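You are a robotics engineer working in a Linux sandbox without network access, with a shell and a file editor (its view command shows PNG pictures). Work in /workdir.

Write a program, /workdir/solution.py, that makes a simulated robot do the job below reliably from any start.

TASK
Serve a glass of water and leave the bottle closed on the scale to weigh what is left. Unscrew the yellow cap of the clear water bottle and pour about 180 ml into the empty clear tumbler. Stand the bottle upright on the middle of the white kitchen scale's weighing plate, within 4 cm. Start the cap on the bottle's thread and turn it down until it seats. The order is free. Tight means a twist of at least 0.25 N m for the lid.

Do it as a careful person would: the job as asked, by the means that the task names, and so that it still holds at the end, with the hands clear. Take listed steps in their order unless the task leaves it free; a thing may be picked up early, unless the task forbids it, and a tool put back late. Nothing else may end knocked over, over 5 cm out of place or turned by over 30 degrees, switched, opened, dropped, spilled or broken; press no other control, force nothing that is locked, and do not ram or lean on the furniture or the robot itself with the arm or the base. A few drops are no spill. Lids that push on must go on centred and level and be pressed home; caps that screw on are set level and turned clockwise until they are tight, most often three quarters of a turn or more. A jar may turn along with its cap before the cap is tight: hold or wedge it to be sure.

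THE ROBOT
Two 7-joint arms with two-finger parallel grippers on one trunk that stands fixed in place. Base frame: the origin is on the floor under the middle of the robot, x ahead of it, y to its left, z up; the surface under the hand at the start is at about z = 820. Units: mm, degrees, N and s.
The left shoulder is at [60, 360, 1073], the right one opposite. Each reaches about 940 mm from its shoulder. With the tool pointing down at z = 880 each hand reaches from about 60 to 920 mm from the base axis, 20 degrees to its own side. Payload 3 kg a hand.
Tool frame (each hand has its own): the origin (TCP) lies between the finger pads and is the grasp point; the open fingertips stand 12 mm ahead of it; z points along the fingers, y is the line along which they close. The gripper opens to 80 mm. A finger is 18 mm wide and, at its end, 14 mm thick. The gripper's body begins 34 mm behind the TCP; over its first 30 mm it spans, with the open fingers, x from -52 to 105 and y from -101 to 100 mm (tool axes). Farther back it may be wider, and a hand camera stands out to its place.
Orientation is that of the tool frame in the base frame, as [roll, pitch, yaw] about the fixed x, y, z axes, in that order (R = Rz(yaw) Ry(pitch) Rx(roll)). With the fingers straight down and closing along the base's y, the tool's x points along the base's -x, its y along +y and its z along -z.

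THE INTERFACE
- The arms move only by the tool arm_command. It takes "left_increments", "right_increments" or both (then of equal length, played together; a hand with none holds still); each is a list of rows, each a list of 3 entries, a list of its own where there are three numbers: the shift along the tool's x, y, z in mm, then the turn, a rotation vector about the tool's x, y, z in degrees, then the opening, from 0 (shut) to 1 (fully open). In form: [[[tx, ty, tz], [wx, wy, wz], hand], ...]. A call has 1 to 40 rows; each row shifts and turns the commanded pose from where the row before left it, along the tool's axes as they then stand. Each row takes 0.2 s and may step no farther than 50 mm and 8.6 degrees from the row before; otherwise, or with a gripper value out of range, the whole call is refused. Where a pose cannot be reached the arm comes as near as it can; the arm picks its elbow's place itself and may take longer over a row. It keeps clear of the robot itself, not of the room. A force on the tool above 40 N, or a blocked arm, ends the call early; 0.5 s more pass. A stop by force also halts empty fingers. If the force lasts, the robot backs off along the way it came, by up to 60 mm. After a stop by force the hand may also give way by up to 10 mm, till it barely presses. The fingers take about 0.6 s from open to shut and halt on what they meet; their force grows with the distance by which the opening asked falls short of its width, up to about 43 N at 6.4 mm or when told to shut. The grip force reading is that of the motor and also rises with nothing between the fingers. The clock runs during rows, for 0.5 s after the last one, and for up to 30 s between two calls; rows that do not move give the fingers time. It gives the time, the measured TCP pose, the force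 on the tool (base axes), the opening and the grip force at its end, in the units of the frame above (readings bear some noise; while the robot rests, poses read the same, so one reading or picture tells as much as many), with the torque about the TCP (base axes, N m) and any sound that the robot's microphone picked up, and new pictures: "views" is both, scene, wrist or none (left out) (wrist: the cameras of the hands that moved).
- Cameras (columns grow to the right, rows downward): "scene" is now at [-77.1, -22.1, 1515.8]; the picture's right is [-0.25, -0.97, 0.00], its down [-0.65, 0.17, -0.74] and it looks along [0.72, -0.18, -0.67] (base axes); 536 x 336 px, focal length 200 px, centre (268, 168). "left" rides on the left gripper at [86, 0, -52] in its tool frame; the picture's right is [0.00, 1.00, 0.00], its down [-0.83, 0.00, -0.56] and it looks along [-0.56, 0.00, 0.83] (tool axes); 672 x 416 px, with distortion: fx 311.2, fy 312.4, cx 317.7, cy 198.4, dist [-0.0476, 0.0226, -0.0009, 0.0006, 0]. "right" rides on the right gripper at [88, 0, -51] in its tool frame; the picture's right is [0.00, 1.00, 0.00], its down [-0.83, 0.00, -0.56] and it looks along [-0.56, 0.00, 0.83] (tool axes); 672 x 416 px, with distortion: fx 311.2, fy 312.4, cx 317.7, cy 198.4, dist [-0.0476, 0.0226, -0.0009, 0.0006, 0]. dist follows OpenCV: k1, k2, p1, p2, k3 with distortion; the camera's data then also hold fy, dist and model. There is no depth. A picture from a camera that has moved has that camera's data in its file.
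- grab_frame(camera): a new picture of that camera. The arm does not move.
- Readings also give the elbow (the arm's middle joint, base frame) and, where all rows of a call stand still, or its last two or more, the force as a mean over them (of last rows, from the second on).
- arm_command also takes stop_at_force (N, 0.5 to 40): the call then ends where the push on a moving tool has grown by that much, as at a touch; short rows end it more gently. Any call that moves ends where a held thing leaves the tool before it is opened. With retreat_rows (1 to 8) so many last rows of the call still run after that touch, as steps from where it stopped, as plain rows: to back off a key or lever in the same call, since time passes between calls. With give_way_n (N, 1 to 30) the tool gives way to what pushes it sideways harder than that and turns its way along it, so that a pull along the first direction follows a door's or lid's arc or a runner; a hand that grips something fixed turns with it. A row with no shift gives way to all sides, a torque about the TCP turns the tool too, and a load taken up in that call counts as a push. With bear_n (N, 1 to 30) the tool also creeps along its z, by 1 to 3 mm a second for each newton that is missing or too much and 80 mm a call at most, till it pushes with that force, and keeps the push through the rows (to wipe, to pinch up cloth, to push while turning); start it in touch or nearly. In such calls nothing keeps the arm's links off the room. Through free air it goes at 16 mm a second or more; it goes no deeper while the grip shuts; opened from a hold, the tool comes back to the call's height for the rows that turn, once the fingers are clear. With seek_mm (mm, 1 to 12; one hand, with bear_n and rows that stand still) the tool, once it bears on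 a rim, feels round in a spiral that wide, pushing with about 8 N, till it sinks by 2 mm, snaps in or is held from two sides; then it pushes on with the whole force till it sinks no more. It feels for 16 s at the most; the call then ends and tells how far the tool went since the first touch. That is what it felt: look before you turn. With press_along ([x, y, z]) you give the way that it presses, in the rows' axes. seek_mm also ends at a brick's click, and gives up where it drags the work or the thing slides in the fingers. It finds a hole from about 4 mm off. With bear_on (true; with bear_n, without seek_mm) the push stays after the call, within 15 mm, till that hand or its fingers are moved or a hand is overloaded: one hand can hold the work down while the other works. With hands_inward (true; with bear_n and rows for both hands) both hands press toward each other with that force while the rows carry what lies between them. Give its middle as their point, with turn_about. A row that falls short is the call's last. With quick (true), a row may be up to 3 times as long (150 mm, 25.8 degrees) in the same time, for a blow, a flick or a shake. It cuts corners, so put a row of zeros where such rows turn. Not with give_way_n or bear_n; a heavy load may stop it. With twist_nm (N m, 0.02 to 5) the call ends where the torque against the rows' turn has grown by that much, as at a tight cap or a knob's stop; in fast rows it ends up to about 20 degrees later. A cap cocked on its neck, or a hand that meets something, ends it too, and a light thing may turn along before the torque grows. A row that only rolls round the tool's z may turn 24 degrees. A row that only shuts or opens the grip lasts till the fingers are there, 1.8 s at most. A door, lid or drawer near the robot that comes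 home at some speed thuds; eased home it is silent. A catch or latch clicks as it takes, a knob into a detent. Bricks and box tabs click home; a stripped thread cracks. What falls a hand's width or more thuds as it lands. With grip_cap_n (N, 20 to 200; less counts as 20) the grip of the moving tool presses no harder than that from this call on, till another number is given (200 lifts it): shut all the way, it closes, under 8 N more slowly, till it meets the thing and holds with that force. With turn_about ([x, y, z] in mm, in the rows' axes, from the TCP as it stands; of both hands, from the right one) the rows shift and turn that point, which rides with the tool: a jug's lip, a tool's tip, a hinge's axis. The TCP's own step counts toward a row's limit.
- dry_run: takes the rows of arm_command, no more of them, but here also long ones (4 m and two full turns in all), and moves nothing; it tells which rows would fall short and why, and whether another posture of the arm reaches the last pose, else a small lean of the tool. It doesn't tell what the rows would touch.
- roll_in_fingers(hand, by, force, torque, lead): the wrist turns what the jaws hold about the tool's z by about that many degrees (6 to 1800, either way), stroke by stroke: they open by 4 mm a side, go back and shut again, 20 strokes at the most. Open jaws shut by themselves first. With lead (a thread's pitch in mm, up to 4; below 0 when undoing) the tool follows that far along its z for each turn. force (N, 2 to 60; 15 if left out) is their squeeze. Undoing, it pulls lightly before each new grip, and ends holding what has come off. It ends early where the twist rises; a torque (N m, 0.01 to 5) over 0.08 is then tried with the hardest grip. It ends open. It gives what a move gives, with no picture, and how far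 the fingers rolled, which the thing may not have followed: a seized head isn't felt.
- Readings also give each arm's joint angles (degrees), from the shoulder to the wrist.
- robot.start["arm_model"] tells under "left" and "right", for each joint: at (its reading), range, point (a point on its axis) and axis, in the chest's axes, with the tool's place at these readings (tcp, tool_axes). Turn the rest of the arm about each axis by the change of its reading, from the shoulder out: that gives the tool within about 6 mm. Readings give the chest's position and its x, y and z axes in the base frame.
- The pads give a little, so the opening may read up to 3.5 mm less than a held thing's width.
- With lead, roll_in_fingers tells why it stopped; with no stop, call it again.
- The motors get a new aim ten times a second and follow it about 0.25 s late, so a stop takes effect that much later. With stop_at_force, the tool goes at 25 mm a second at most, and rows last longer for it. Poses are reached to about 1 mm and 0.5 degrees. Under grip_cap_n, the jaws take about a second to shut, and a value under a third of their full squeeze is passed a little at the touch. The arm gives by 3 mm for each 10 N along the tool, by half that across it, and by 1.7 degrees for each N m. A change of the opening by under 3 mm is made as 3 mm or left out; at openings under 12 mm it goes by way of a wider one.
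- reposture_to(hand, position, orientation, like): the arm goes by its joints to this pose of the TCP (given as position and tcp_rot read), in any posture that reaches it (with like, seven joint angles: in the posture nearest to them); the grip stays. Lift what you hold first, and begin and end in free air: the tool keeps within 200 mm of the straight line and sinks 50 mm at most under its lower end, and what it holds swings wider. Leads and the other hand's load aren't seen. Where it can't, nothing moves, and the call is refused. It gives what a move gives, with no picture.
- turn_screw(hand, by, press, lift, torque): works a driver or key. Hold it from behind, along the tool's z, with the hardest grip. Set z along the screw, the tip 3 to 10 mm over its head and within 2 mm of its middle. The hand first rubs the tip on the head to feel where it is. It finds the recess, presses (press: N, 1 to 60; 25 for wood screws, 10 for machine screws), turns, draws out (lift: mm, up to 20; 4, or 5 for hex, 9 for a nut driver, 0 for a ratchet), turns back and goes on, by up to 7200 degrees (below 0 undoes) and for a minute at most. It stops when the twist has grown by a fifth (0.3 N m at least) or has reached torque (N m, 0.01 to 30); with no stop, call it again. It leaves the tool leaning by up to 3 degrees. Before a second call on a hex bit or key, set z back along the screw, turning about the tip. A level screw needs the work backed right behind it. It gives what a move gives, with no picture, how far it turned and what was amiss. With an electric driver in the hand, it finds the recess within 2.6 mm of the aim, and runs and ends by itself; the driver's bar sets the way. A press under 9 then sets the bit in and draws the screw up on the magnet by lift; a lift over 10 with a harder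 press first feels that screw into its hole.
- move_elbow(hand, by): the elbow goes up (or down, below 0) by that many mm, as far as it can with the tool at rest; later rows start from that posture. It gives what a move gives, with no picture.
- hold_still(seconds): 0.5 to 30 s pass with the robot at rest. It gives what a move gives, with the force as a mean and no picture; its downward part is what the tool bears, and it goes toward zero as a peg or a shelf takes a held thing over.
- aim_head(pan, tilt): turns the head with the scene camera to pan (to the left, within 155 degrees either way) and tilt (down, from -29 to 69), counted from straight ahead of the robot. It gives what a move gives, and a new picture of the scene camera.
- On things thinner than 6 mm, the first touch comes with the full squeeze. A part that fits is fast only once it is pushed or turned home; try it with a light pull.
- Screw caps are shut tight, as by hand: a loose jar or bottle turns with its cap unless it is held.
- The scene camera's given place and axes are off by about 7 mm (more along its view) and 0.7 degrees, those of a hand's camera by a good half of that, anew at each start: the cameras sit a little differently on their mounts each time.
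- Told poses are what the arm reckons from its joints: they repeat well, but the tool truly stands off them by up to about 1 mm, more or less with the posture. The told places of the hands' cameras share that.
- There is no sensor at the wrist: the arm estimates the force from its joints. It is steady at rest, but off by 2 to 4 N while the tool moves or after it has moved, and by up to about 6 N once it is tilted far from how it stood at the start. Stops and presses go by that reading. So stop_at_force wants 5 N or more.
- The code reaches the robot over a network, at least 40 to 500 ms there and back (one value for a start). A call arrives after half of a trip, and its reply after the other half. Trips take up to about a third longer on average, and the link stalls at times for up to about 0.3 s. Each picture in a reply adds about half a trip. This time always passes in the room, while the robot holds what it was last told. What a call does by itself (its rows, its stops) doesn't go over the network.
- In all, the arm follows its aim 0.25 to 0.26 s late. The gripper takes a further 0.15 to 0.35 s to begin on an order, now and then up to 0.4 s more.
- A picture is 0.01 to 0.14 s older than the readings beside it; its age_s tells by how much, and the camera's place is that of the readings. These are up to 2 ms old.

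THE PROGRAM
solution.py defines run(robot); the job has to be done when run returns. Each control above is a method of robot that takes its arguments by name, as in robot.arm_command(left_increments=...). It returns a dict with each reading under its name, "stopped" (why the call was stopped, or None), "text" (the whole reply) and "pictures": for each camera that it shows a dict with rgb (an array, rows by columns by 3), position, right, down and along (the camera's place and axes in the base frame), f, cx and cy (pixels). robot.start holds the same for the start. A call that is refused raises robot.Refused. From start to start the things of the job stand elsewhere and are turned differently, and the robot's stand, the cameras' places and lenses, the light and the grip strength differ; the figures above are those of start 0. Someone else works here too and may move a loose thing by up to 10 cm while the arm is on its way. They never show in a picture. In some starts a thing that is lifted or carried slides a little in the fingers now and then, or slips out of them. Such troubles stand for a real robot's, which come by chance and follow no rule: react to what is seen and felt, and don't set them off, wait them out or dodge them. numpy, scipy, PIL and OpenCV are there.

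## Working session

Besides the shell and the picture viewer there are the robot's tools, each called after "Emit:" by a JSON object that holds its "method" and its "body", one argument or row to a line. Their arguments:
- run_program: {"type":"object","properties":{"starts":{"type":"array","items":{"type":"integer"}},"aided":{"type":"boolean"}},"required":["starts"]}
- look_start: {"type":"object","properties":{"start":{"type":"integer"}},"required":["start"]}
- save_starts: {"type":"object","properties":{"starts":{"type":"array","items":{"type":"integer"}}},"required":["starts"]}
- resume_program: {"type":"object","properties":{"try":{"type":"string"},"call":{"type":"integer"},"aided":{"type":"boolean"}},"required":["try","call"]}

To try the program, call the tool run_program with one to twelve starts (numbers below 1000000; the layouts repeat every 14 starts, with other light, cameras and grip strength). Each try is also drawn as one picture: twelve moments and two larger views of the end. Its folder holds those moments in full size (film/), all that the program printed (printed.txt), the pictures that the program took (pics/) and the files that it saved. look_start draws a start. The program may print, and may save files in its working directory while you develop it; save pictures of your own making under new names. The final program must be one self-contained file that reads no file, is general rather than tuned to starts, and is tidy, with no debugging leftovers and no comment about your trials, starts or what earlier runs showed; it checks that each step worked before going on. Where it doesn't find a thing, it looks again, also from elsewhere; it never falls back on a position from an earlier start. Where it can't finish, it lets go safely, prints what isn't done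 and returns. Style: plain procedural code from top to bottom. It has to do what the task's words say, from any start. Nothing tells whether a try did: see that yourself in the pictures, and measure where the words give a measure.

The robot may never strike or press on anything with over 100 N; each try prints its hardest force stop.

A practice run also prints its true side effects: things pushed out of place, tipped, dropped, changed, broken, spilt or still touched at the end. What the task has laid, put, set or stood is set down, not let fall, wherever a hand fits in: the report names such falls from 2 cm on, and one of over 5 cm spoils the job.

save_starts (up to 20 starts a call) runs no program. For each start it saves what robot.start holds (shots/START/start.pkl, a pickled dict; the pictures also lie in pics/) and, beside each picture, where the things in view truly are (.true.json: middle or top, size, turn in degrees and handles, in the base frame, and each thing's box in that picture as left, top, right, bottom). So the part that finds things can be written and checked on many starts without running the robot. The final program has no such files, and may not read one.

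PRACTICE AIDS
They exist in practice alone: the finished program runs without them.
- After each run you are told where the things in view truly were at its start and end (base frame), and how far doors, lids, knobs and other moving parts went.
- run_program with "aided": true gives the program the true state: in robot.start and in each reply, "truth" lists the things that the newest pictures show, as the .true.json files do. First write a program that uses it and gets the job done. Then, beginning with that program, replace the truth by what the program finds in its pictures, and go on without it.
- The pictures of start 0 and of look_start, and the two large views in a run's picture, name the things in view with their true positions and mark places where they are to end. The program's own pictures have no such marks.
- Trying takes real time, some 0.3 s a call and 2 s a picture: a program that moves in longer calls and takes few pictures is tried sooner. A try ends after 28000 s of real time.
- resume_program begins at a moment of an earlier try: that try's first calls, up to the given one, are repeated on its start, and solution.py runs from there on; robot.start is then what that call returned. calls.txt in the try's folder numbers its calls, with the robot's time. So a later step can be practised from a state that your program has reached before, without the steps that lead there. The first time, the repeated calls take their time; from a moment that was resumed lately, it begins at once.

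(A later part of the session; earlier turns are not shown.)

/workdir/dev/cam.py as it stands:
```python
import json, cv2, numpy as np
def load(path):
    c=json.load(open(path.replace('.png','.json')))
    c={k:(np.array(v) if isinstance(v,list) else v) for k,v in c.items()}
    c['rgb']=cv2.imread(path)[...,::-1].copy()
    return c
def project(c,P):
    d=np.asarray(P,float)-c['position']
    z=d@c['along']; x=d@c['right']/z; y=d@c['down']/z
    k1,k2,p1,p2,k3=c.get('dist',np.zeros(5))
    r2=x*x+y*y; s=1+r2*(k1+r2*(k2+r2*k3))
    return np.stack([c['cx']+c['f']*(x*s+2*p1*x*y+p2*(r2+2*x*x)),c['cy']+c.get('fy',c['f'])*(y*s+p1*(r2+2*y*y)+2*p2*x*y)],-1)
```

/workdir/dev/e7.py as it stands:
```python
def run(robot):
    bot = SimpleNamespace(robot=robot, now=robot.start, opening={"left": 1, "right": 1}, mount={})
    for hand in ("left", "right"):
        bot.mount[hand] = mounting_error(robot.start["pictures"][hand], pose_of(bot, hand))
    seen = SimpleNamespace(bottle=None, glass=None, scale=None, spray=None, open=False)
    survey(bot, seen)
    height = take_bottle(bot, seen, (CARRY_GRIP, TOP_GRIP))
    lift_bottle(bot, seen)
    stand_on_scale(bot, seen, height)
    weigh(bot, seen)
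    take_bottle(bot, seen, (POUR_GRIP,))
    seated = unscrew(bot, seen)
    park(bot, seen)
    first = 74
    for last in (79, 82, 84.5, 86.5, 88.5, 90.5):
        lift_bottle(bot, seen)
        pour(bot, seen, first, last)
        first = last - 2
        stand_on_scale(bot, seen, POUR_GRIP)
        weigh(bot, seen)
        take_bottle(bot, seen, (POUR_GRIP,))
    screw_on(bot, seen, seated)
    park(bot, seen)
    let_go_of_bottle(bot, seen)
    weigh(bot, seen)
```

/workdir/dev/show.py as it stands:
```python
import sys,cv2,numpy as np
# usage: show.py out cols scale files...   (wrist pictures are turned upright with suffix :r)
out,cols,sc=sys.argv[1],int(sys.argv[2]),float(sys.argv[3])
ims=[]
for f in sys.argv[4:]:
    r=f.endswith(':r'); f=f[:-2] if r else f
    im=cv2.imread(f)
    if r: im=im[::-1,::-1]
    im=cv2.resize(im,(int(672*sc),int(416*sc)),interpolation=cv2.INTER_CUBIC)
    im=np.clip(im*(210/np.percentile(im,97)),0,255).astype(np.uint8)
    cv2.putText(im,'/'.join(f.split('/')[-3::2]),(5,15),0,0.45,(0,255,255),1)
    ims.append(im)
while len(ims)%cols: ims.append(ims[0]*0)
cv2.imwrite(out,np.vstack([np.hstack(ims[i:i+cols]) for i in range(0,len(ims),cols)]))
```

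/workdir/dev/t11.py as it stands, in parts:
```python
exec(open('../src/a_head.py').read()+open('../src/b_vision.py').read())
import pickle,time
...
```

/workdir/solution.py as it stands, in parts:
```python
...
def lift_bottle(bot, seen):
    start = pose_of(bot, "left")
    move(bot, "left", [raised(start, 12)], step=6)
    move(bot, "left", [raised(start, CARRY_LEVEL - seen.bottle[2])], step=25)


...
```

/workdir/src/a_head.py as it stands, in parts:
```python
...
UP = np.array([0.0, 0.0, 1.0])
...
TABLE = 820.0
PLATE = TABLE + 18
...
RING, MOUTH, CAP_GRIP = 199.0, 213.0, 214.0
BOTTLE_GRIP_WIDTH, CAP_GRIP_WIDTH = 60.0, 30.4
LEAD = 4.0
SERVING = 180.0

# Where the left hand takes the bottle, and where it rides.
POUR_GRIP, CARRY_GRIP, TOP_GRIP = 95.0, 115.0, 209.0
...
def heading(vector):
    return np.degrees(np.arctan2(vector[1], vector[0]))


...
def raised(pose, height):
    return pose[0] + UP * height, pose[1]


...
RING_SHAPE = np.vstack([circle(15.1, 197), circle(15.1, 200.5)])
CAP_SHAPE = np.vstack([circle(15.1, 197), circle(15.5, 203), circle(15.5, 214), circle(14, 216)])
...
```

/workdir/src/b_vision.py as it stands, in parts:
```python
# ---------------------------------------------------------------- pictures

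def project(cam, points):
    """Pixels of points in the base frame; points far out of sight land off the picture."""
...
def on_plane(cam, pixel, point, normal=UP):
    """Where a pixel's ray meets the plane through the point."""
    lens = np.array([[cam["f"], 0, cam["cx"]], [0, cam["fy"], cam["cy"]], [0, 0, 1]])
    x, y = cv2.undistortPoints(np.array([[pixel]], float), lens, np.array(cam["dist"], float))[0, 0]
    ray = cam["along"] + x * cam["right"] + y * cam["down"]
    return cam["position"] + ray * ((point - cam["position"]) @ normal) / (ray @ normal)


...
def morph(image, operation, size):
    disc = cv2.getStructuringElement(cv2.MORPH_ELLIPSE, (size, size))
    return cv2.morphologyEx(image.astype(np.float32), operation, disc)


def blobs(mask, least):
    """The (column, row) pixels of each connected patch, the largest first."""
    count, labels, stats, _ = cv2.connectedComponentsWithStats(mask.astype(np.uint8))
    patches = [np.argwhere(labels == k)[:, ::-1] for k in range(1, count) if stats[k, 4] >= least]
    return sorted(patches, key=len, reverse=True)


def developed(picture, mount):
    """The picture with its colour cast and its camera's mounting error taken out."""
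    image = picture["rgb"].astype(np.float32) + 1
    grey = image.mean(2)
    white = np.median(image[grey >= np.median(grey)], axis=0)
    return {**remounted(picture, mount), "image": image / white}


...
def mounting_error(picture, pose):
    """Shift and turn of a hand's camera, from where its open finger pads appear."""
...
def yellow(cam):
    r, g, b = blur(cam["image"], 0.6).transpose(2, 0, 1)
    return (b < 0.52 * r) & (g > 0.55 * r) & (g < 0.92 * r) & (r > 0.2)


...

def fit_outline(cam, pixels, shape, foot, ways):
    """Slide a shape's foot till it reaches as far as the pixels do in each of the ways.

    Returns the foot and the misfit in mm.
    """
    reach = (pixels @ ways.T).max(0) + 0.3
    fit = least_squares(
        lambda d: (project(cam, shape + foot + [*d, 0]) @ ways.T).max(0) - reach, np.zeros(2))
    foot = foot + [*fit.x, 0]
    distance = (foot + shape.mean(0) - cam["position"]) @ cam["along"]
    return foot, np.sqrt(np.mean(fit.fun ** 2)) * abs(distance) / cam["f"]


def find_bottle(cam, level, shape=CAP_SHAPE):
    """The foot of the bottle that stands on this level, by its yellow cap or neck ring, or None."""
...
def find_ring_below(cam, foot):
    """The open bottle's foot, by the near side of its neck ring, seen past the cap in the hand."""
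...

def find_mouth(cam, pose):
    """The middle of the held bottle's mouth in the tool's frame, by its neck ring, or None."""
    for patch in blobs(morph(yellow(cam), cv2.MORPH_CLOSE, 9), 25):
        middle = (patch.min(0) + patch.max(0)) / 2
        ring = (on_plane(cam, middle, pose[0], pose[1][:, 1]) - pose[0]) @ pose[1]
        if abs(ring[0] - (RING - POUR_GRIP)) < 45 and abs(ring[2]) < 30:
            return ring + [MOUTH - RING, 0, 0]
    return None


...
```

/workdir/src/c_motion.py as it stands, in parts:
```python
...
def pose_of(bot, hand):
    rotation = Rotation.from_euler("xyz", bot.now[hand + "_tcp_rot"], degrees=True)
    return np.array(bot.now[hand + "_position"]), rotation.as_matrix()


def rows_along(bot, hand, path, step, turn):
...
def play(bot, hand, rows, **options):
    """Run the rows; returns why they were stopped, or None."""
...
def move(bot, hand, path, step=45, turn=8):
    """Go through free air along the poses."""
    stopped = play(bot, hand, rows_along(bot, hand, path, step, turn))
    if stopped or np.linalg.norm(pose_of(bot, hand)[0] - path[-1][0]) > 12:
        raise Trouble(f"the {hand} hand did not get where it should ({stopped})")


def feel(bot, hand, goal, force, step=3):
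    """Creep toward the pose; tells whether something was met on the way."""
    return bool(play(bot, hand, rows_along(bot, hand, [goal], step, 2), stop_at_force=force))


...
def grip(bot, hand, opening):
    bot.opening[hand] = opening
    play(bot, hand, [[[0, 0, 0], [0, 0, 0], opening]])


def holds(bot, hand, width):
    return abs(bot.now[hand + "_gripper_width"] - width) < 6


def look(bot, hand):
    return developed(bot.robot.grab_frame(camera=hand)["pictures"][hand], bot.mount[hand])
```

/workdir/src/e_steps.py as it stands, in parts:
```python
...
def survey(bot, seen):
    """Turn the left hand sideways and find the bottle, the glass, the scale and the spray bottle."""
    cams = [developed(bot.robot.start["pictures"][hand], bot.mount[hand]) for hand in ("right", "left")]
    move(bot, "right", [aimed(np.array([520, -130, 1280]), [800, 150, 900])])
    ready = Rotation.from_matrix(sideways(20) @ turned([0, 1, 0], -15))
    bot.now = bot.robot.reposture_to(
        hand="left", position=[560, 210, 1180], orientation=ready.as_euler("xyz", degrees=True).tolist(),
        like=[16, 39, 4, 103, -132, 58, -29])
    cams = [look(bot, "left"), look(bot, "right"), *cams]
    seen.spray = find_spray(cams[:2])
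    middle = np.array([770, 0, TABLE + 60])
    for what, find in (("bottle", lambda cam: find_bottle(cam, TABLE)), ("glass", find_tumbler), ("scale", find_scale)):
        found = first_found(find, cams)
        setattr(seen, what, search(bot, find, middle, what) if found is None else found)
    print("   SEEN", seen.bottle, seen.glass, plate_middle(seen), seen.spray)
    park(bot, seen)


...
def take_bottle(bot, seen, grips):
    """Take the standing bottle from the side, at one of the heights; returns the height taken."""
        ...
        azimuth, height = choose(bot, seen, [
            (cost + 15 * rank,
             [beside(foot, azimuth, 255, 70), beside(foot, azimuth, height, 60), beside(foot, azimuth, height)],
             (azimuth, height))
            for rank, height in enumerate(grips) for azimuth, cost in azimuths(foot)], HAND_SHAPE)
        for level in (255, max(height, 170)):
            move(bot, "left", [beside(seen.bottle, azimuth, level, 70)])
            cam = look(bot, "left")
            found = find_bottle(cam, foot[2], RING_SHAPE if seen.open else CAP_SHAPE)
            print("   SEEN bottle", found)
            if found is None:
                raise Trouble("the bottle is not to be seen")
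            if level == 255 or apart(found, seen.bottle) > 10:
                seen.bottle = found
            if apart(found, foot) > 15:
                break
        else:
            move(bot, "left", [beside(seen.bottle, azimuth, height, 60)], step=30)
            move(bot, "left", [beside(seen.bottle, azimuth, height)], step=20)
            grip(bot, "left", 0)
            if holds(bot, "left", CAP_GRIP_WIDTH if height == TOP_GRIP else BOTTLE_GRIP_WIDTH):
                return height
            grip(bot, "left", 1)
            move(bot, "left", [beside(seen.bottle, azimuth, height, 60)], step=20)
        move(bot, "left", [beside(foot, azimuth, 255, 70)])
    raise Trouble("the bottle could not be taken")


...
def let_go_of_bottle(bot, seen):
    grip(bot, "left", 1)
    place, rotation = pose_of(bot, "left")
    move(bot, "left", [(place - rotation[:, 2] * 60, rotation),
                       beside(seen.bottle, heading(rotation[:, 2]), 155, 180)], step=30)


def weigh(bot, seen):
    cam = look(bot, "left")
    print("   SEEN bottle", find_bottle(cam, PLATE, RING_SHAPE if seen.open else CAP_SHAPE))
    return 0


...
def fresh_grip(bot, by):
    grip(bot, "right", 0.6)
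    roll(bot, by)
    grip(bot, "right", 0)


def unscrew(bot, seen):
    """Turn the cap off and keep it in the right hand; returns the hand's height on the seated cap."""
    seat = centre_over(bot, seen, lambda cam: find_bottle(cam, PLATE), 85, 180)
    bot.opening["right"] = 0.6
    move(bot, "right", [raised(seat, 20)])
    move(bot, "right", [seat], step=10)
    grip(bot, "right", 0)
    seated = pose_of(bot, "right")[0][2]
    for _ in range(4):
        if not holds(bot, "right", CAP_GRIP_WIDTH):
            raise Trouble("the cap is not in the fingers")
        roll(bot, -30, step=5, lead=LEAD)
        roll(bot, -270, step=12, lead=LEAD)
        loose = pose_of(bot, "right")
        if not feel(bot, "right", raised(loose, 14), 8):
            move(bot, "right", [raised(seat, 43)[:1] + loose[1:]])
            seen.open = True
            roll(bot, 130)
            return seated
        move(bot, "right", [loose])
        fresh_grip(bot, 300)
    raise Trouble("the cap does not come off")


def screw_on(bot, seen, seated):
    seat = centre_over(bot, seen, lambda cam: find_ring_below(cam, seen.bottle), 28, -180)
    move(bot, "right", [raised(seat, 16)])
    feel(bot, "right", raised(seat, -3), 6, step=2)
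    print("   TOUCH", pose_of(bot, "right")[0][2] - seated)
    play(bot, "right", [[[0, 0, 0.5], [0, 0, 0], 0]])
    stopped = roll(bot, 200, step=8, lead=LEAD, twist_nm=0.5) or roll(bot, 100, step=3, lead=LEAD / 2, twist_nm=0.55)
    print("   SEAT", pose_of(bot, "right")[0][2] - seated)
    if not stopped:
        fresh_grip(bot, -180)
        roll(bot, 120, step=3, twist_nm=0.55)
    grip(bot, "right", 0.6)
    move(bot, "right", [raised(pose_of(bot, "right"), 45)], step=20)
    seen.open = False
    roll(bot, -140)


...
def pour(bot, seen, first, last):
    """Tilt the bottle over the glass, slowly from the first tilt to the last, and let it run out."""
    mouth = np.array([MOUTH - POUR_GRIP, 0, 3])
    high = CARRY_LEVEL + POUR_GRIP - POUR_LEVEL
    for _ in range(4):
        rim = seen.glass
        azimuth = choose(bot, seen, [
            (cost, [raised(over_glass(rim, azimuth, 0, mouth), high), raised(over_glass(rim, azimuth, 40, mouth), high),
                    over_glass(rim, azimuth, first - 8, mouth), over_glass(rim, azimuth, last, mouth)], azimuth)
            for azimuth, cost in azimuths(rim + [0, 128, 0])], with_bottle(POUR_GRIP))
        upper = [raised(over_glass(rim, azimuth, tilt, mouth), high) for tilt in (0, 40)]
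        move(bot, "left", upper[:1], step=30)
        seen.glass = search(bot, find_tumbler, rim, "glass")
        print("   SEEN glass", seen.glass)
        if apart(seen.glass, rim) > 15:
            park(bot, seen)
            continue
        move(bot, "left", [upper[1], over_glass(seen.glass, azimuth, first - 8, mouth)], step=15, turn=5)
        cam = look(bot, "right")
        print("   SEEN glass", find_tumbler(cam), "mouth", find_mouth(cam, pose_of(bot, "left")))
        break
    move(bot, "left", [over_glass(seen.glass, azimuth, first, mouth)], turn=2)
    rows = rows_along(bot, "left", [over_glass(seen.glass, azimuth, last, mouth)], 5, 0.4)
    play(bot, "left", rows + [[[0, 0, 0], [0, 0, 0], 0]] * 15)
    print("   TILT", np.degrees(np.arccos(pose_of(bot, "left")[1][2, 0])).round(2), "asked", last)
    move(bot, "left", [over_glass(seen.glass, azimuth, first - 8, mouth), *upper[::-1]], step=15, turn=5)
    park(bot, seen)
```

View /workdir/runs/009_start22/film.png

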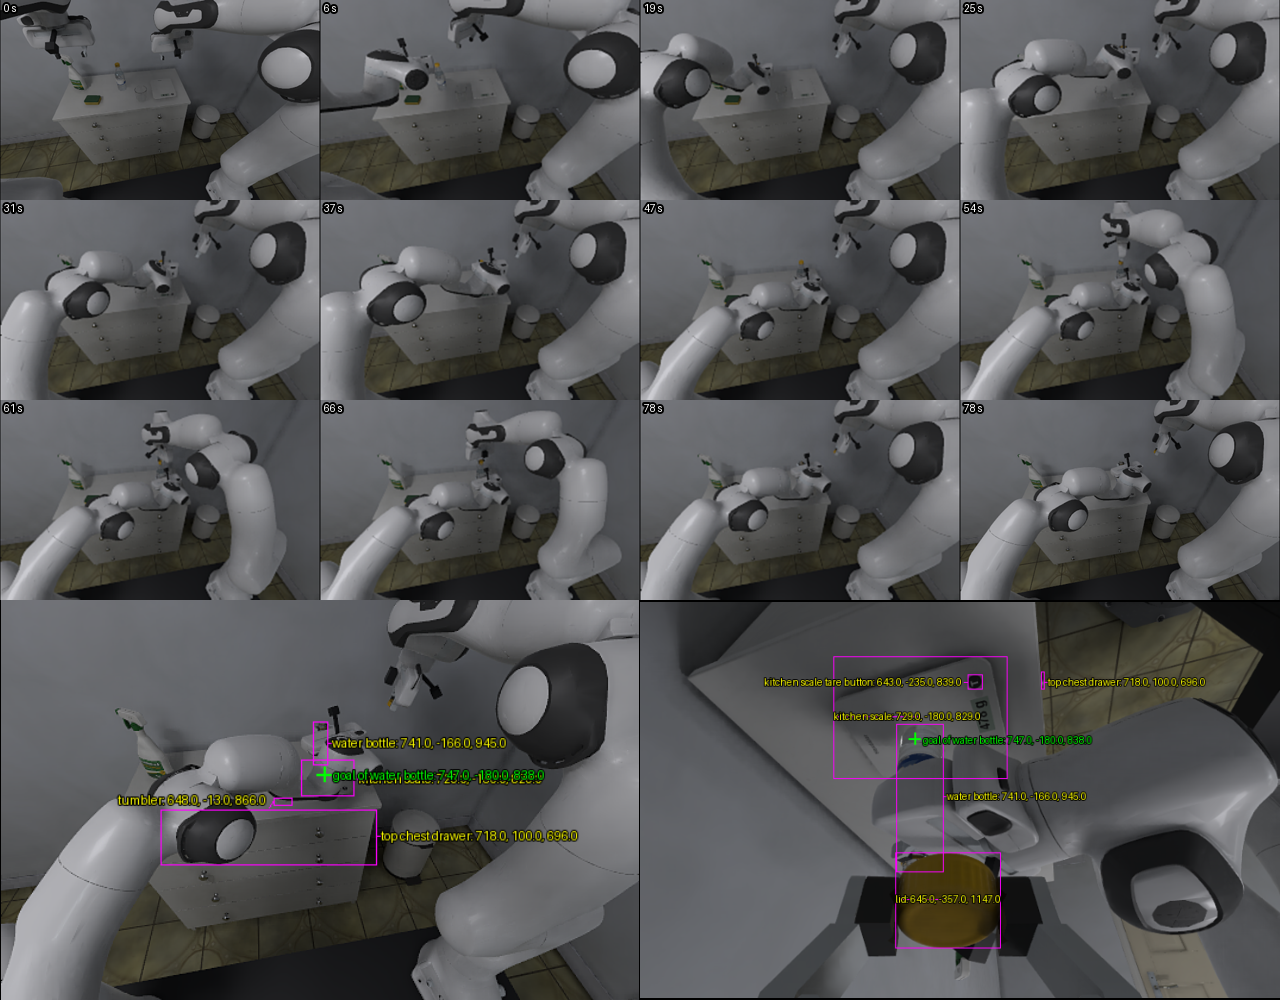

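```bash
cd /workdir; grep -n "" runs/009_start22/calls.txt | sed -n '48,54p'; cat > dev/e8.py <<'EOF'
import pickle
def run(robot):
    bot = SimpleNamespace(robot=robot, now=robot.start, opening={"left": 50/80, "right": 22/80}, mount=MOUNT)
    seen = SimpleNamespace(bottle=np.array([741,-166,838.]), glass=np.array([646,-16,911.]), scale=(np.array([644.,-182,838]),np.eye(3)), spray=np.array([842,442,1025.]), open=True)
    grip(bot, "right", 22/80); grip(bot, "left", 50/80); print(bot.now['left_gripper_force'], bot.now['right_gripper_force'])
    for k in range(5):
        start = pose_of(bot, "left")
        st = play(bot, "left", rows_along(bot, "left", [raised(start, 95)], 12, 5))
        print('   LIFT', k, st, bot.now['left_gripper_force'])
        if not st and bot.now['left_gripper_width'] > 55:
            move(bot, "left", [(start[0] + [0, 60, 95], start[1]), raised(start, 95)], step=12)
            move(bot, "left", [raised(start, 20)], step=25)
            feel(bot, "left", raised(start, -8), 5)
            grip(bot, "left", 1); grip(bot, "left", 50/80)
        else:
            let_go_of_bottle(bot, seen)
            weigh(bot, seen)
            take_bottle(bot, seen, (POUR_GRIP,))
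        if k == 1: look(bot, "right")
EOF
python3 - <<'EOF'
import pickle
exec(open('src/a_head.py').read()+open('src/b_vision.py').read())
s=pickle.load(open('shots/22/start.pkl','rb'))
M={h:mounting_error(s['pictures'][h],(np.array(s[h+'_position']),Rotation.from_euler('xyz',s[h+'_tcp_rot'],degrees=True).as_matrix())).round(3).tolist() for h in('left','right')}
open('dev/e8.py','a').write('MOUNT={h:np.array(v) for h,v in %r.items()}\n'%M)
s=open('src/e_steps.py').read()
s=s.replace('''            grip(bot, "left", 0)
            if holds(bot, "left", CAP_GRIP_WIDTH if height == TOP_GRIP else BOTTLE_GRIP_WIDTH):''','''            grip(bot, "left", ON_CAP if height == TOP_GRIP else ON_BOTTLE)
            if holds(bot, "left"):''').replace('grip(bot, "right", 0)','grip(bot, "right", ON_CAP)').replace('holds(bot, "right", CAP_GRIP_WIDTH)','holds(bot, "right")')
s=s.replace('[0, 0, 0], 0]])','[0, 0, 0], ON_CAP]])').replace('[[[0, 0, 0], [0, 0, 0], 0]] * 15','[[[0, 0, 0], [0, 0, 0], ON_BOTTLE]] * 15')
open('src/e_steps.py','w').write(s)
s=open('src/c_motion.py').read()
s=s.replace('''def holds(bot, hand, width):
    return abs(bot.now[hand + "_gripper_width"] - width) < 6''','''def holds(bot, hand):
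    return 4 < bot.now[hand + "_gripper_width"] - 80 * bot.opening[hand] < 15''')
open('src/c_motion.py','w').write(s)
s=open('src/a_head.py').read()
s=s.replace('BOTTLE_GRIP_WIDTH, CAP_GRIP_WIDTH = 60.0, 30.4\n','')
s=s.replace('''# Where the left''','''# Openings that give the full squeeze, yet don't shut on the neck should the thing slip.
ON_BOTTLE, ON_CAP = 50 / 80, 22 / 80

# Where the left''')
open('src/a_head.py','w').write(s)
EOF
cat src/[a-e]_*.py dev/e8.py dev/wrap.py > solution.py; python3 dev/show.py m0.png 2 1 $(ls runs/009_start22/pics/*left.png | tail -n 6 | head -4) $(ls runs/009_start22/pics/*right.png | tail -n 2)
```

```text
48:48 69.4 s arm_command
49:49 71.6 s arm_command
50:50 74.4 s arm_command
51:51 75.6 s arm_command
52:52 78.2 s arm_command
```

View /workdir/m0.png

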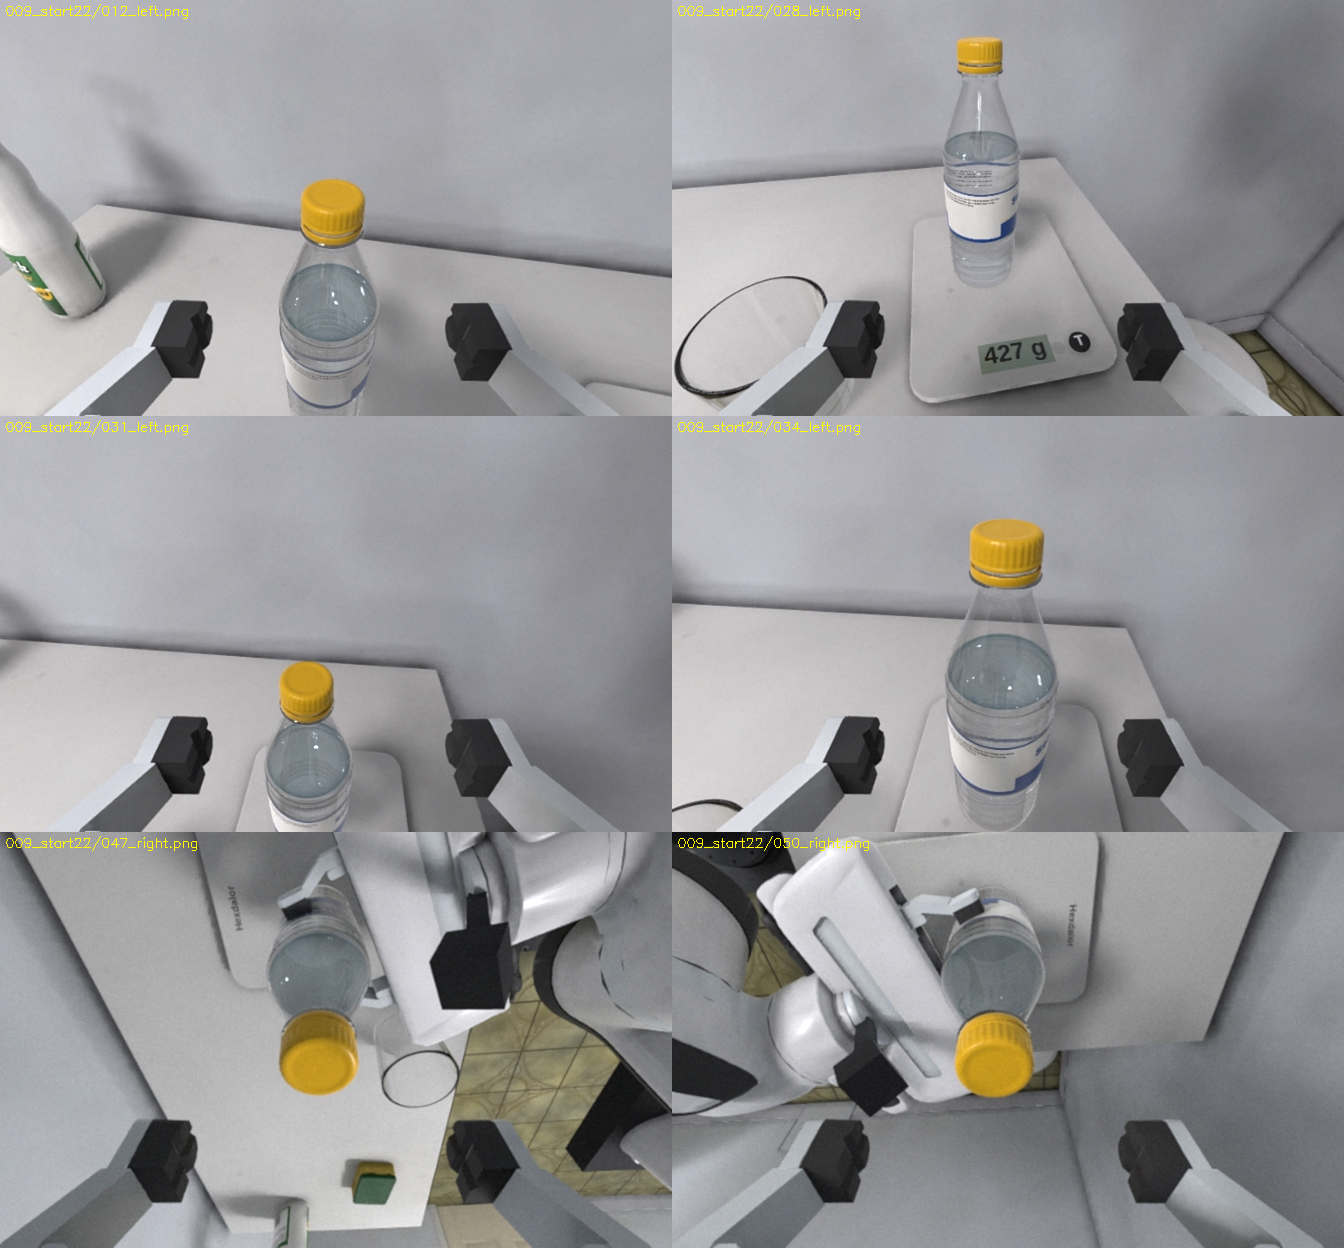

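Emit:
{"method": "resume_program", "body": {
  "try": "009_start22",
  "call": 50,
  "aided": true
}}

```text
start 22: the program crashed; ended at 87 s after 9 calls; force stops 0; side effects: water/cap is still touched; picture: runs/010_start22/film.png
truly, at the start (base frame, mm): water bottle middle [789.0, 122.0, 926.0], turned 20.0 degrees; tumbler middle [648.0, -13.0, 866.0], turned -97.0 degrees; kitchen scale pan top [747.0, -180.0, 838.0], turned -90.0 degrees; kitchen scale tare button middle [643.0, -235.0, 839.0], slid to -0.0 (shut 0.0, open 2.0); kitchen scale middle [729.0, -180.0, 829.0], turned -90.0 degrees; lid middle [789.0, 122.0, 1030.0], turned 20.0 degrees
truly, at the end (base frame, mm): water bottle middle [736.0, -145.0, 944.0], turned 5.0 degrees; tumbler middle [648.0, -13.0, 866.0], turned -97.0 degrees; kitchen scale pan top [747.0, -180.0, 838.0], turned -90.0 degrees; lid middle [644.0, -357.0, 1148.0], turned 172.0 degrees; kitchen scale tare button middle [643.0, -235.0, 839.0], slid to -0.0 (shut 0.0, open 2.0); kitchen scale middle [729.0, -180.0, 829.0], turned -90.0 degrees
truly, parts that move: kitchen scale tare button slides from 0 (shut) to 2 (open) mm: -0 at the start, -0 to -0 on the way, -0 at the end; spray bottle trigger turns from 0 (shut) to 20 (open) degrees: -0 at the start, -0 to -0 on the way, -0 at the end; top chest drawer slides from 0 (shut) to 343 (open) mm: 0 at the start, 0 to 0 on the way, 0 at the end
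      TRUE water bottle [741.0, -166.0, 944.0] 4.0 0
      TRUE tumbler [648.0, -13.0, 866.0] -97.0 0
      TRUE kitchen scale pan [747.0, -180.0, 838.0] -90.0 None
      TRUE lid [644.0, -357.0, 1148.0] 172.0 17
  1 arm R 1  t76.2 w2 p[644.0 -358.7 1153.2] e[179.9 17.1 -108.3] F[1.1 1.5 0.3] M[-0.15 0.25 0.15] g[57.9 30.4] q7 -82.5
  2 arm L 1  t77.2 w4 p[737.3 -167.3 933.1] e[-136.5 -90.0 -23.4] F[-1.0 2.1 -0.7] M[-0.36 0.44 -0.22] g[57.9 30.4] q7 -58.5
48.9 51.5
  3 arm L 8  t79.8 w9 p[738.2 -167.2 1028.1] e[75.0 -90.0 125.0] F[-2.0 2.6 1.2] M[-0.21 0.28 -0.3] g[49.7 30.4] q7 -63.2
      STOP stopped in row 8 (left hand): the held thing left the tool; the commanded pose is now the measured one
      TRUE water bottle [738.0, -151.0, 946.0] 5.0 4
   LIFT 0 stopped in row 8 (left hand): the held thing left the tool; the commanded pose is now the measured one 0.7
  4 arm L 1  t81.3 w11 p[738.2 -167.2 1027.8] e[-106.8 -89.9 -53.2] F[-1.7 1.8 -0.5] M[-0.31 0.32 -0.27] g[79.9 30.4] q7 -63.2
      TRUE water bottle [736.0, -145.0, 944.0] 5.0 0
  5 arm L 8  t83.7 w14 p[569.6 -228.3 993.3] e[-93.2 -89.9 -66.8] F[-1.1 2.5 0.6] M[-0.44 0.51 -0.23] g[79.9 30.4] q7 -54.7
  6 grab_frame L  
   SEEN bottle [ 729.8 -142.8  838. ]
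  7 dry_run L 3 
      TEXT every row is in reach
   CHOSE (np.float64(20.317734073245383), 95.0) 31.7
  8 arm L 4  t86.2 w18 p[672.1 -191.5 1093.4] e[-127.4 -89.8 -32.3] F[-0.7 1.5 0.0] M[-0.53 0.46 -0.32] g[79.9 30.4] q7 -64.8
  9 grab_frame L  
      TRUE lid [645.0, -357.0, 1148.0] 172.0 17
   SEEN bottle None
Traceback (most recent call last):
  File "solution.py", line 679, in run
    _run(Logged(robot))
    ~~~~^^^^^^^^^^^^^^^
  File "solution.py", line 640, in run
    take_bottle(bot, seen, (POUR_GRIP,))
    ~~~~~~~~~~~^^^^^^^^^^^^^^^^^^^^^^^^^
  File "solution.py", line 469, in take_bottle
    raise Trouble("the bottle is not to be seen")
<run_path>.Trouble: the bottle is not to be seen
```

```bash
cd /workdir; ls runs/010_start22/pics runs/010_start22/film; cat > dev/t12.py <<'EOF'
import sys; sys.path.insert(0,'dev')
from cam import load
exec(open('src/a_head.py').read()+open('src/b_vision.py').read())
exec(open('dev/e8.py').read().split('\n')[-2])
import glob
T=[]
for f in sorted(glob.glob('runs/010_start22/pics/*left.png'))[-2:]:
    cam=developed(load(f),MOUNT['left']); m=yellow(cam)
    u=project(cam,np.array([736,-145,838+199.])).astype(int)
    v=np.clip(cam['image']*170,0,255).astype(np.uint8); w=v.copy(); w[m]=(255,0,0)
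    for q in project(cam,RING_SHAPE+[736,-145,838]).round().astype(int): w[q[1],q[0]]=(0,0,255)
    for im in(v,w): T.append(cv2.resize(im[u[1]-40:u[1]+40,u[0]-50:u[0]+50],None,fx=6,fy=6,interpolation=cv2.INTER_NEAREST))
cv2.imwrite('z.png',np.vstack([np.hstack(T[:2]),np.hstack(T[2:])])[...,::-1])
EOF
python3 dev/t12.py
```

```text
runs/010_start22/film:
00_0s.png
01_6s.png
02_19s.png
03_25s.png
04_31s.png
05_42s.png
06_47s.png
07_61s.png
08_66s.png
09_72s.png
10_84s.png
11_87s.png

runs/010_start22/pics:
071_left.json
071_left.png
074_left.json
074_left.png
```

View /workdir/z.png

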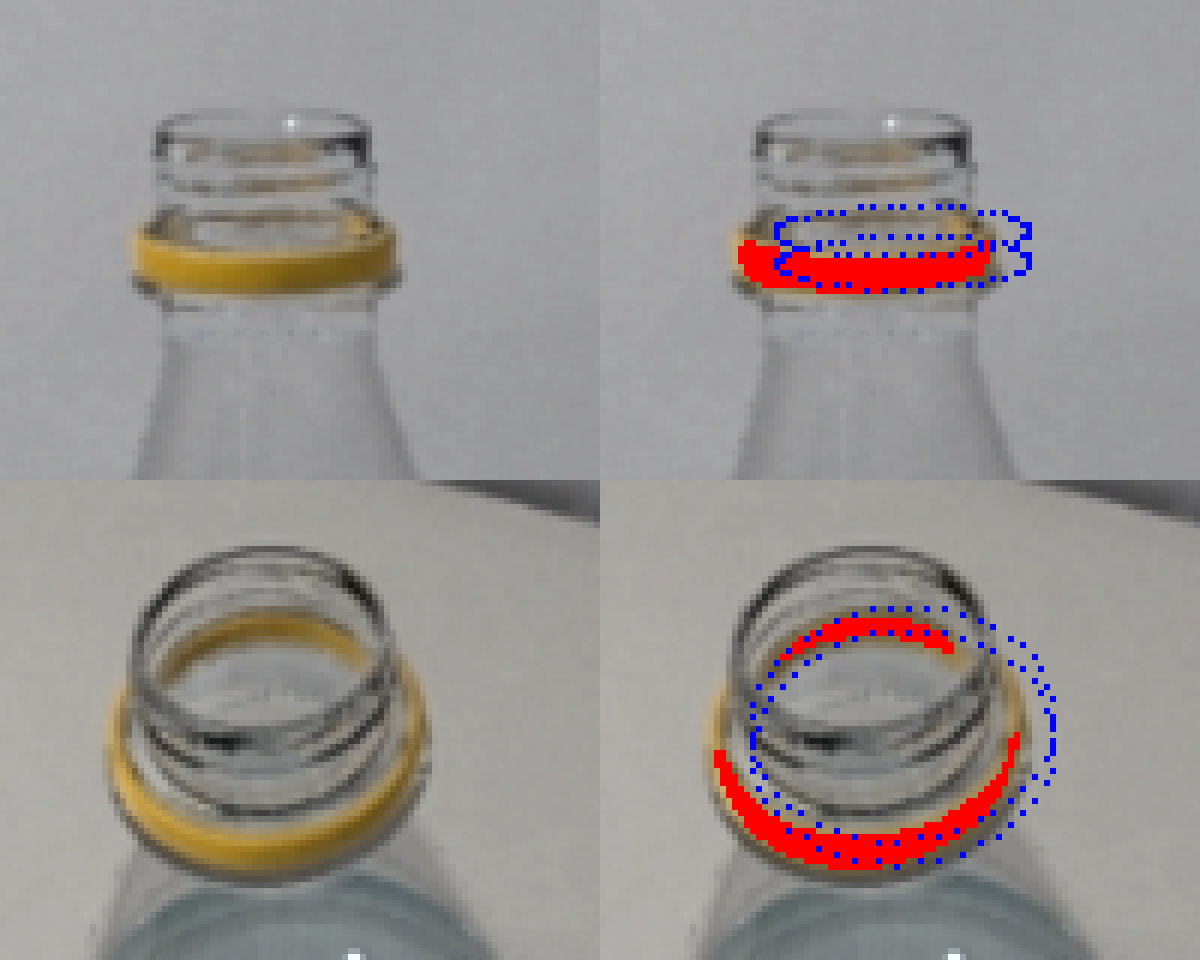

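```bash
cd /workdir; python3 - <<'EOF'
s=open('src/b_vision.py').read()
a=s.index('def fit_outline'); b=s.index('def find_mouth')
s=s[:a]+'''def find_bottle(cam, level, capped):
    """The foot of the bottle that stands on this level, or None.

    It is known by the outline of its yellow cap or, when open, by the near side of the yellow
    ring on its neck.
    """
    shape = CAP_SHAPE if capped else RING_SHAPE
    mask = yellow(cam)
    best, least = None, 2.0 if capped else 1.2
    for patch in blobs(morph(mask, cv2.MORPH_CLOSE, 5), 40):
        foot = on_plane(cam, patch.mean(0), UP * level + shape.mean(0)) - shape.mean(0)
        cut = patch.min() < 2 or (patch.max(0) + 3 > mask.shape[::-1]).any()
        if cut or not 520 < foot[0] < 1020:
            continue
        near = heading(project(cam, foot + UP * (RING - 10)) - project(cam, foot + UP * RING))
        angles = np.radians(near + (np.arange(0, 360, 20) if capped else np.arange(-80, 81, 16)))
        ways = np.array([np.cos(angles), np.sin(angles)])
        reach = (patch @ ways).max(0) + 0.3
        fit = least_squares(lambda d: (project(cam, shape + foot + [*d, 0]) @ ways).max(0) - reach, [0, 0])
        foot = foot + [*fit.x, 0]
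        mm_per_pixel = abs((foot + UP * RING - cam["position"]) @ cam["along"]) / cam["f"]
        misfit = np.sqrt(np.mean(fit.fun ** 2)) * mm_per_pixel
        if misfit < least:
            best, least = foot, misfit
    return best


'''+s[b:]
open('src/b_vision.py','w').write(s)
s=open('src/e_steps.py').read()
s=s.replace('RING_SHAPE if seen.open else CAP_SHAPE','not seen.open').replace('find_bottle(cam, TABLE)','find_bottle(cam, TABLE, True)').replace('find_bottle(cam, PLATE)','find_bottle(cam, PLATE, True)').replace('find_ring_below(cam, seen.bottle)','find_bottle(cam, PLATE, False)')
open('src/e_steps.py','w').write(s)
EOF
cat > dev/base.py <<'EOF'
import sys,glob,pickle,json,re; sys.path.insert(0,'/workdir/dev')
from cam import load
SRC=open('/workdir/src/a_head.py').read()+open('/workdir/src/b_vision.py').read()
exec(SRC)
np.set_printoptions(precision=1,suppress=True,linewidth=200)
def mounts(n):
    s=pickle.load(open(f'/workdir/shots/{n}/start.pkl','rb'))
    return {h:mounting_error(s['pictures'][h],(np.array(s[h+'_position']),Rotation.from_euler('xyz',s[h+'_tcp_rot'],degrees=True).as_matrix())) for h in('left','right')}
EOF
cat > dev/t12.py <<'EOF'
exec(open('/workdir/dev/base.py').read().replace("exec(SRC)","exec(SRC.replace('        if misfit < least:','        print(\"      \",len(patch),foot,round(misfit,2))\\n        if misfit < least:'))"))
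for run,n,h in(('010_start22',22,'left'),('007_start0',0,'right')):
  M=mounts(n)
  for f in sorted(glob.glob(f'runs/{run}/pics/*{h}.png'))[:2]:
    print(f,find_bottle(developed(load(f),M[h]),PLATE,False))
EOF
python3 dev/t12.py; python3 dev/show.py m0.png 2 1 $(ls runs/007_start0/pics/*right.png | head -2)
```

```text
       237 [ 733.4 -141.   838. ] 0.31
runs/010_start22/pics/071_left.png [ 733.4 -141.   838. ]
       268 [ 734.2 -141.7  838. ] 0.13
       84 [ 757.5 -130.3  838. ] 1.93
runs/010_start22/pics/074_left.png [ 734.2 -141.7  838. ]
       10079 [ 787.6 -162.2  838. ] 6.32
       524 [ 748.1 -178.9  838. ] 0.21
       202 [ 769.4 -169.4  838. ] 1.7
runs/007_start0/pics/117_right.png [ 748.1 -178.9  838. ]
       10287 [ 705.9 -199.8  838. ] 5.96
       543 [ 747.2 -179.3  838. ] 0.2
       169 [ 728.9 -187.3  838. ] 1.28
runs/007_start0/pics/119_right.png [ 747.2 -179.3  838. ]
```

View /workdir/m0.png

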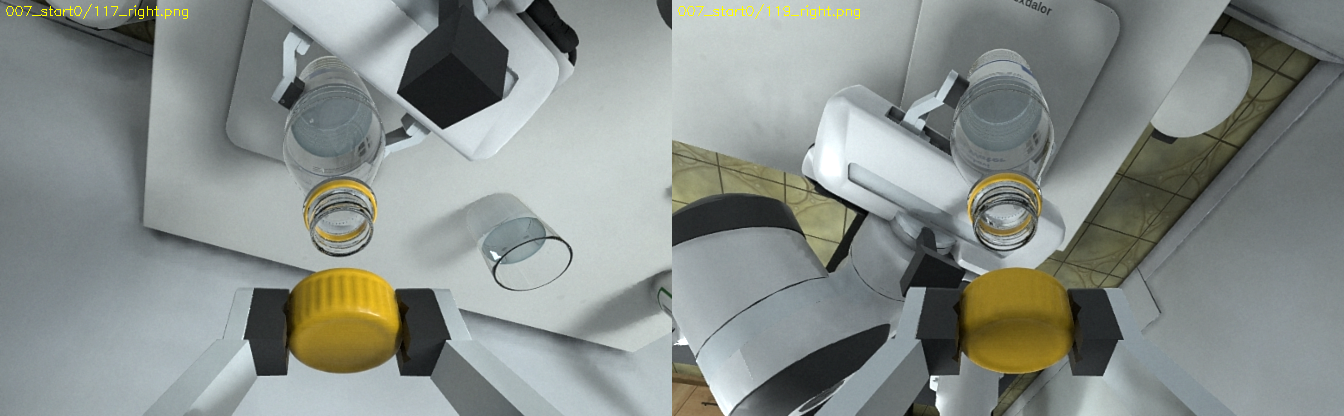

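```bash
cd /workdir; sed -i 's/2.0 if capped else 1.2/2.0 if capped else 0.9/' src/b_vision.py; python3 - <<'EOF'
s=open('dev/e7.py').read()
s=s[s.index('    first = 74'):].replace('''        lift_bottle(bot, seen)
''','''        for k in range(4):
            start = pose_of(bot, "left")
            st = play(bot, "left", rows_along(bot, "left", [raised(start, 95)], 6, 5))
            if not st and holds(bot, "left"): break
            let_go_of_bottle(bot, seen)
            weigh(bot, seen)
            take_bottle(bot, seen, (POUR_GRIP,))
''')
e=open('dev/e8.py').read().split('\n')
open('dev/e9.py','w').write('\n'.join(e[:5])+'\n    seated = 1052.8\n'+s+e[-2]+'\n')
EOF
cat src/[a-e]_*.py dev/e9.py dev/wrap.py > solution.py
```

```text
(no output)
```

Emit:
{"method": "resume_program", "body": {
  "try": "009_start22",
  "call": 50,
  "aided": true
}}

```text
start 22: the program ran to its end; ended at 471 s after 218 calls; force stops 0; side effects: water/cap is still touched; picture: runs/011_start22/film.png
truly, at the start (base frame, mm): water bottle middle [789.0, 122.0, 926.0], turned 20.0 degrees; tumbler middle [648.0, -13.0, 866.0], turned -97.0 degrees; kitchen scale pan top [747.0, -180.0, 838.0], turned -90.0 degrees; kitchen scale tare button middle [643.0, -235.0, 839.0], slid to -0.0 (shut 0.0, open 2.0); kitchen scale middle [729.0, -180.0, 829.0], turned -90.0 degrees; lid middle [789.0, 122.0, 1030.0], turned 20.0 degrees
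truly, at the end (base frame, mm): water bottle middle [750.0, -182.0, 944.0], turned 18.0 degrees; tumbler middle [609.0, -18.0, 866.0], turned -75.0 degrees; kitchen scale pan top [747.0, -180.0, 838.0], turned -90.0 degrees; lid middle [541.0, -253.0, 1015.0], turned 50.0 degrees; kitchen scale tare button middle [643.0, -235.0, 839.0], slid to -0.0 (shut 0.0, open 2.0); kitchen scale middle [729.0, -180.0, 829.0], turned -90.0 degrees; top chest drawer middle [718.0, 100.0, 696.0], slid to 0.0 (shut 0.0, open 343.0)
truly, parts that move: kitchen scale tare button slides from 0 (shut) to 2 (open) mm: -0 at the start, -0 to -0 on the way, -0 at the end; top chest drawer slides from 0 (shut) to 343 (open) mm: 0 at the start, 0 to 0 on the way, 0 at the end; spray bottle trigger turns from 0 (shut) to 20 (open) degrees: -0 at the start, -0 to -0 on the way, -0 at the end
] g[58.5 30.1] q7 3.7
      TRUE water bottle [749.0, -182.0, 945.0] 16.0 0
      TRUE lid [745.0, -181.0, 1057.0] 110.0 1
207 arm R 34 {'twist_nm': 0.55} t442.6 w1311 p[749.6 -181.5 1067.1] e[179.8 -0.1 88.5] F[1.7 1.1 6.1] M[-0.13 0.21 0.03] g[58.5 30.1] q7 99.0
      TRUE water bottle [749.0, -182.0, 944.0] 16.0 0
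      TRUE lid [750.0, -177.0, 1057.0] 10.0 0
   SEAT 14.299999999999955
208 arm R 1  t444.5 w1314 p[749.4 -181.3 1067.1] e[179.9 0.0 88.1] F[0.4 2.2 0.3] M[-0.18 0.06 0.02] g[58.5 48.2] q7 99.4
      TRUE water bottle [749.0, -182.0, 945.0] 16.0 0
      TRUE lid [758.0, -176.0, 1049.0] -16.0 56
209 arm R 9  t447.1 w1319 p[749.3 -181.3 1064.3] e[180.0 -0.1 -91.0] F[0.5 0.2 -0.8] M[0.03 0.08 0.04] g[58.5 48.2] q7 -73.4
      TRUE lid [758.0, -176.0, 1049.0] -17.0 57
210 arm R 1  t449.4 w1322 p[749.3 -181.7 1065.3] e[-179.7 -0.1 -91.4] F[3.1 0.3 3.7] M[-0.01 -0.02 0.1] g[58.3 22.4] q7 -73.0
      TRUE water bottle [747.0, -183.0, 945.0] 17.0 3
      TRUE lid [757.0, -184.0, 1046.0] -51.0 67
211 arm R 40 {'twist_nm': 0.55} t458.2 w1338 p[748.9 -182.3 1065.6] e[-179.8 -0.2 148.3] F[0.5 -2.2 3.7] M[-0.17 0.14 0.11] g[58.3 23.3] q7 41.9
      TRUE water bottle [750.0, -180.0, 945.0] 18.0 1
      TRUE lid [744.0, -186.0, 1051.0] -75.0 47
212 arm R 1  t460.4 w1341 p[748.4 -182.9 1066.2] e[-179.9 -0.2 148.5] F[1.5 2.0 0.6] M[-0.18 0.17 0.05] g[58.3 48.2] q7 41.7
      TRUE water bottle [749.0, -182.0, 945.0] 18.0 1
      TRUE lid [742.0, -190.0, 1050.0] -69.0 53
213 arm R 3  t461.8 w1343 p[748.9 -181.3 1108.9] e[-179.9 -0.2 148.5] F[-0.5 1.2 0.0] M[-0.13 -0.1 0.04] g[58.3 48.2] q7 42.2
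      TRUE lid [743.0, -190.0, 1050.0] -69.0 53
214 arm R 7  t464.1 w1347 p[749.4 -181.6 1109.4] e[180.0 0.3 -71.1] F[1.5 1.7 0.5] M[-0.17 0.17 0.06] g[58.3 48.2] q7 -93.0
      TRUE lid [742.0, -190.0, 1050.0] -69.0 53
215 arm R 6  t466.1 w1350 p[642.5 -358.1 1154.4] e[-179.6 17.0 -108.4] F[1.3 1.9 1.1] M[-0.1 0.24 0.07] g[58.3 48.2] q7 -82.2
      TRUE lid [742.0, -190.0, 1050.0] -69.0 54
216 arm L 1  t467.5 w1352 p[744.5 -182.1 932.9] e[-90.5 -89.7 -84.7] F[1.1 1.6 -0.5] M[-0.34 0.29 -0.25] g[80.1 48.2] q7 -49.1
      TRUE water bottle [750.0, -182.0, 944.0] 18.0 0
      TRUE lid [719.0, -239.0, 955.0] 50.0 159
217 arm L 8  t470.0 w1354 p[567.5 -196.0 992.0] e[120.2 -89.8 64.6] F[-1.4 1.8 0.5] M[-0.37 0.38 -0.21] g[80.1 48.2] q7 -42.7
      TRUE lid [542.0, -253.0, 1015.0] 50.0 159
218 grab_frame L  
      TRUE lid [542.0, -253.0, 1015.0] 51.0 159
   SEEN bottle None
```

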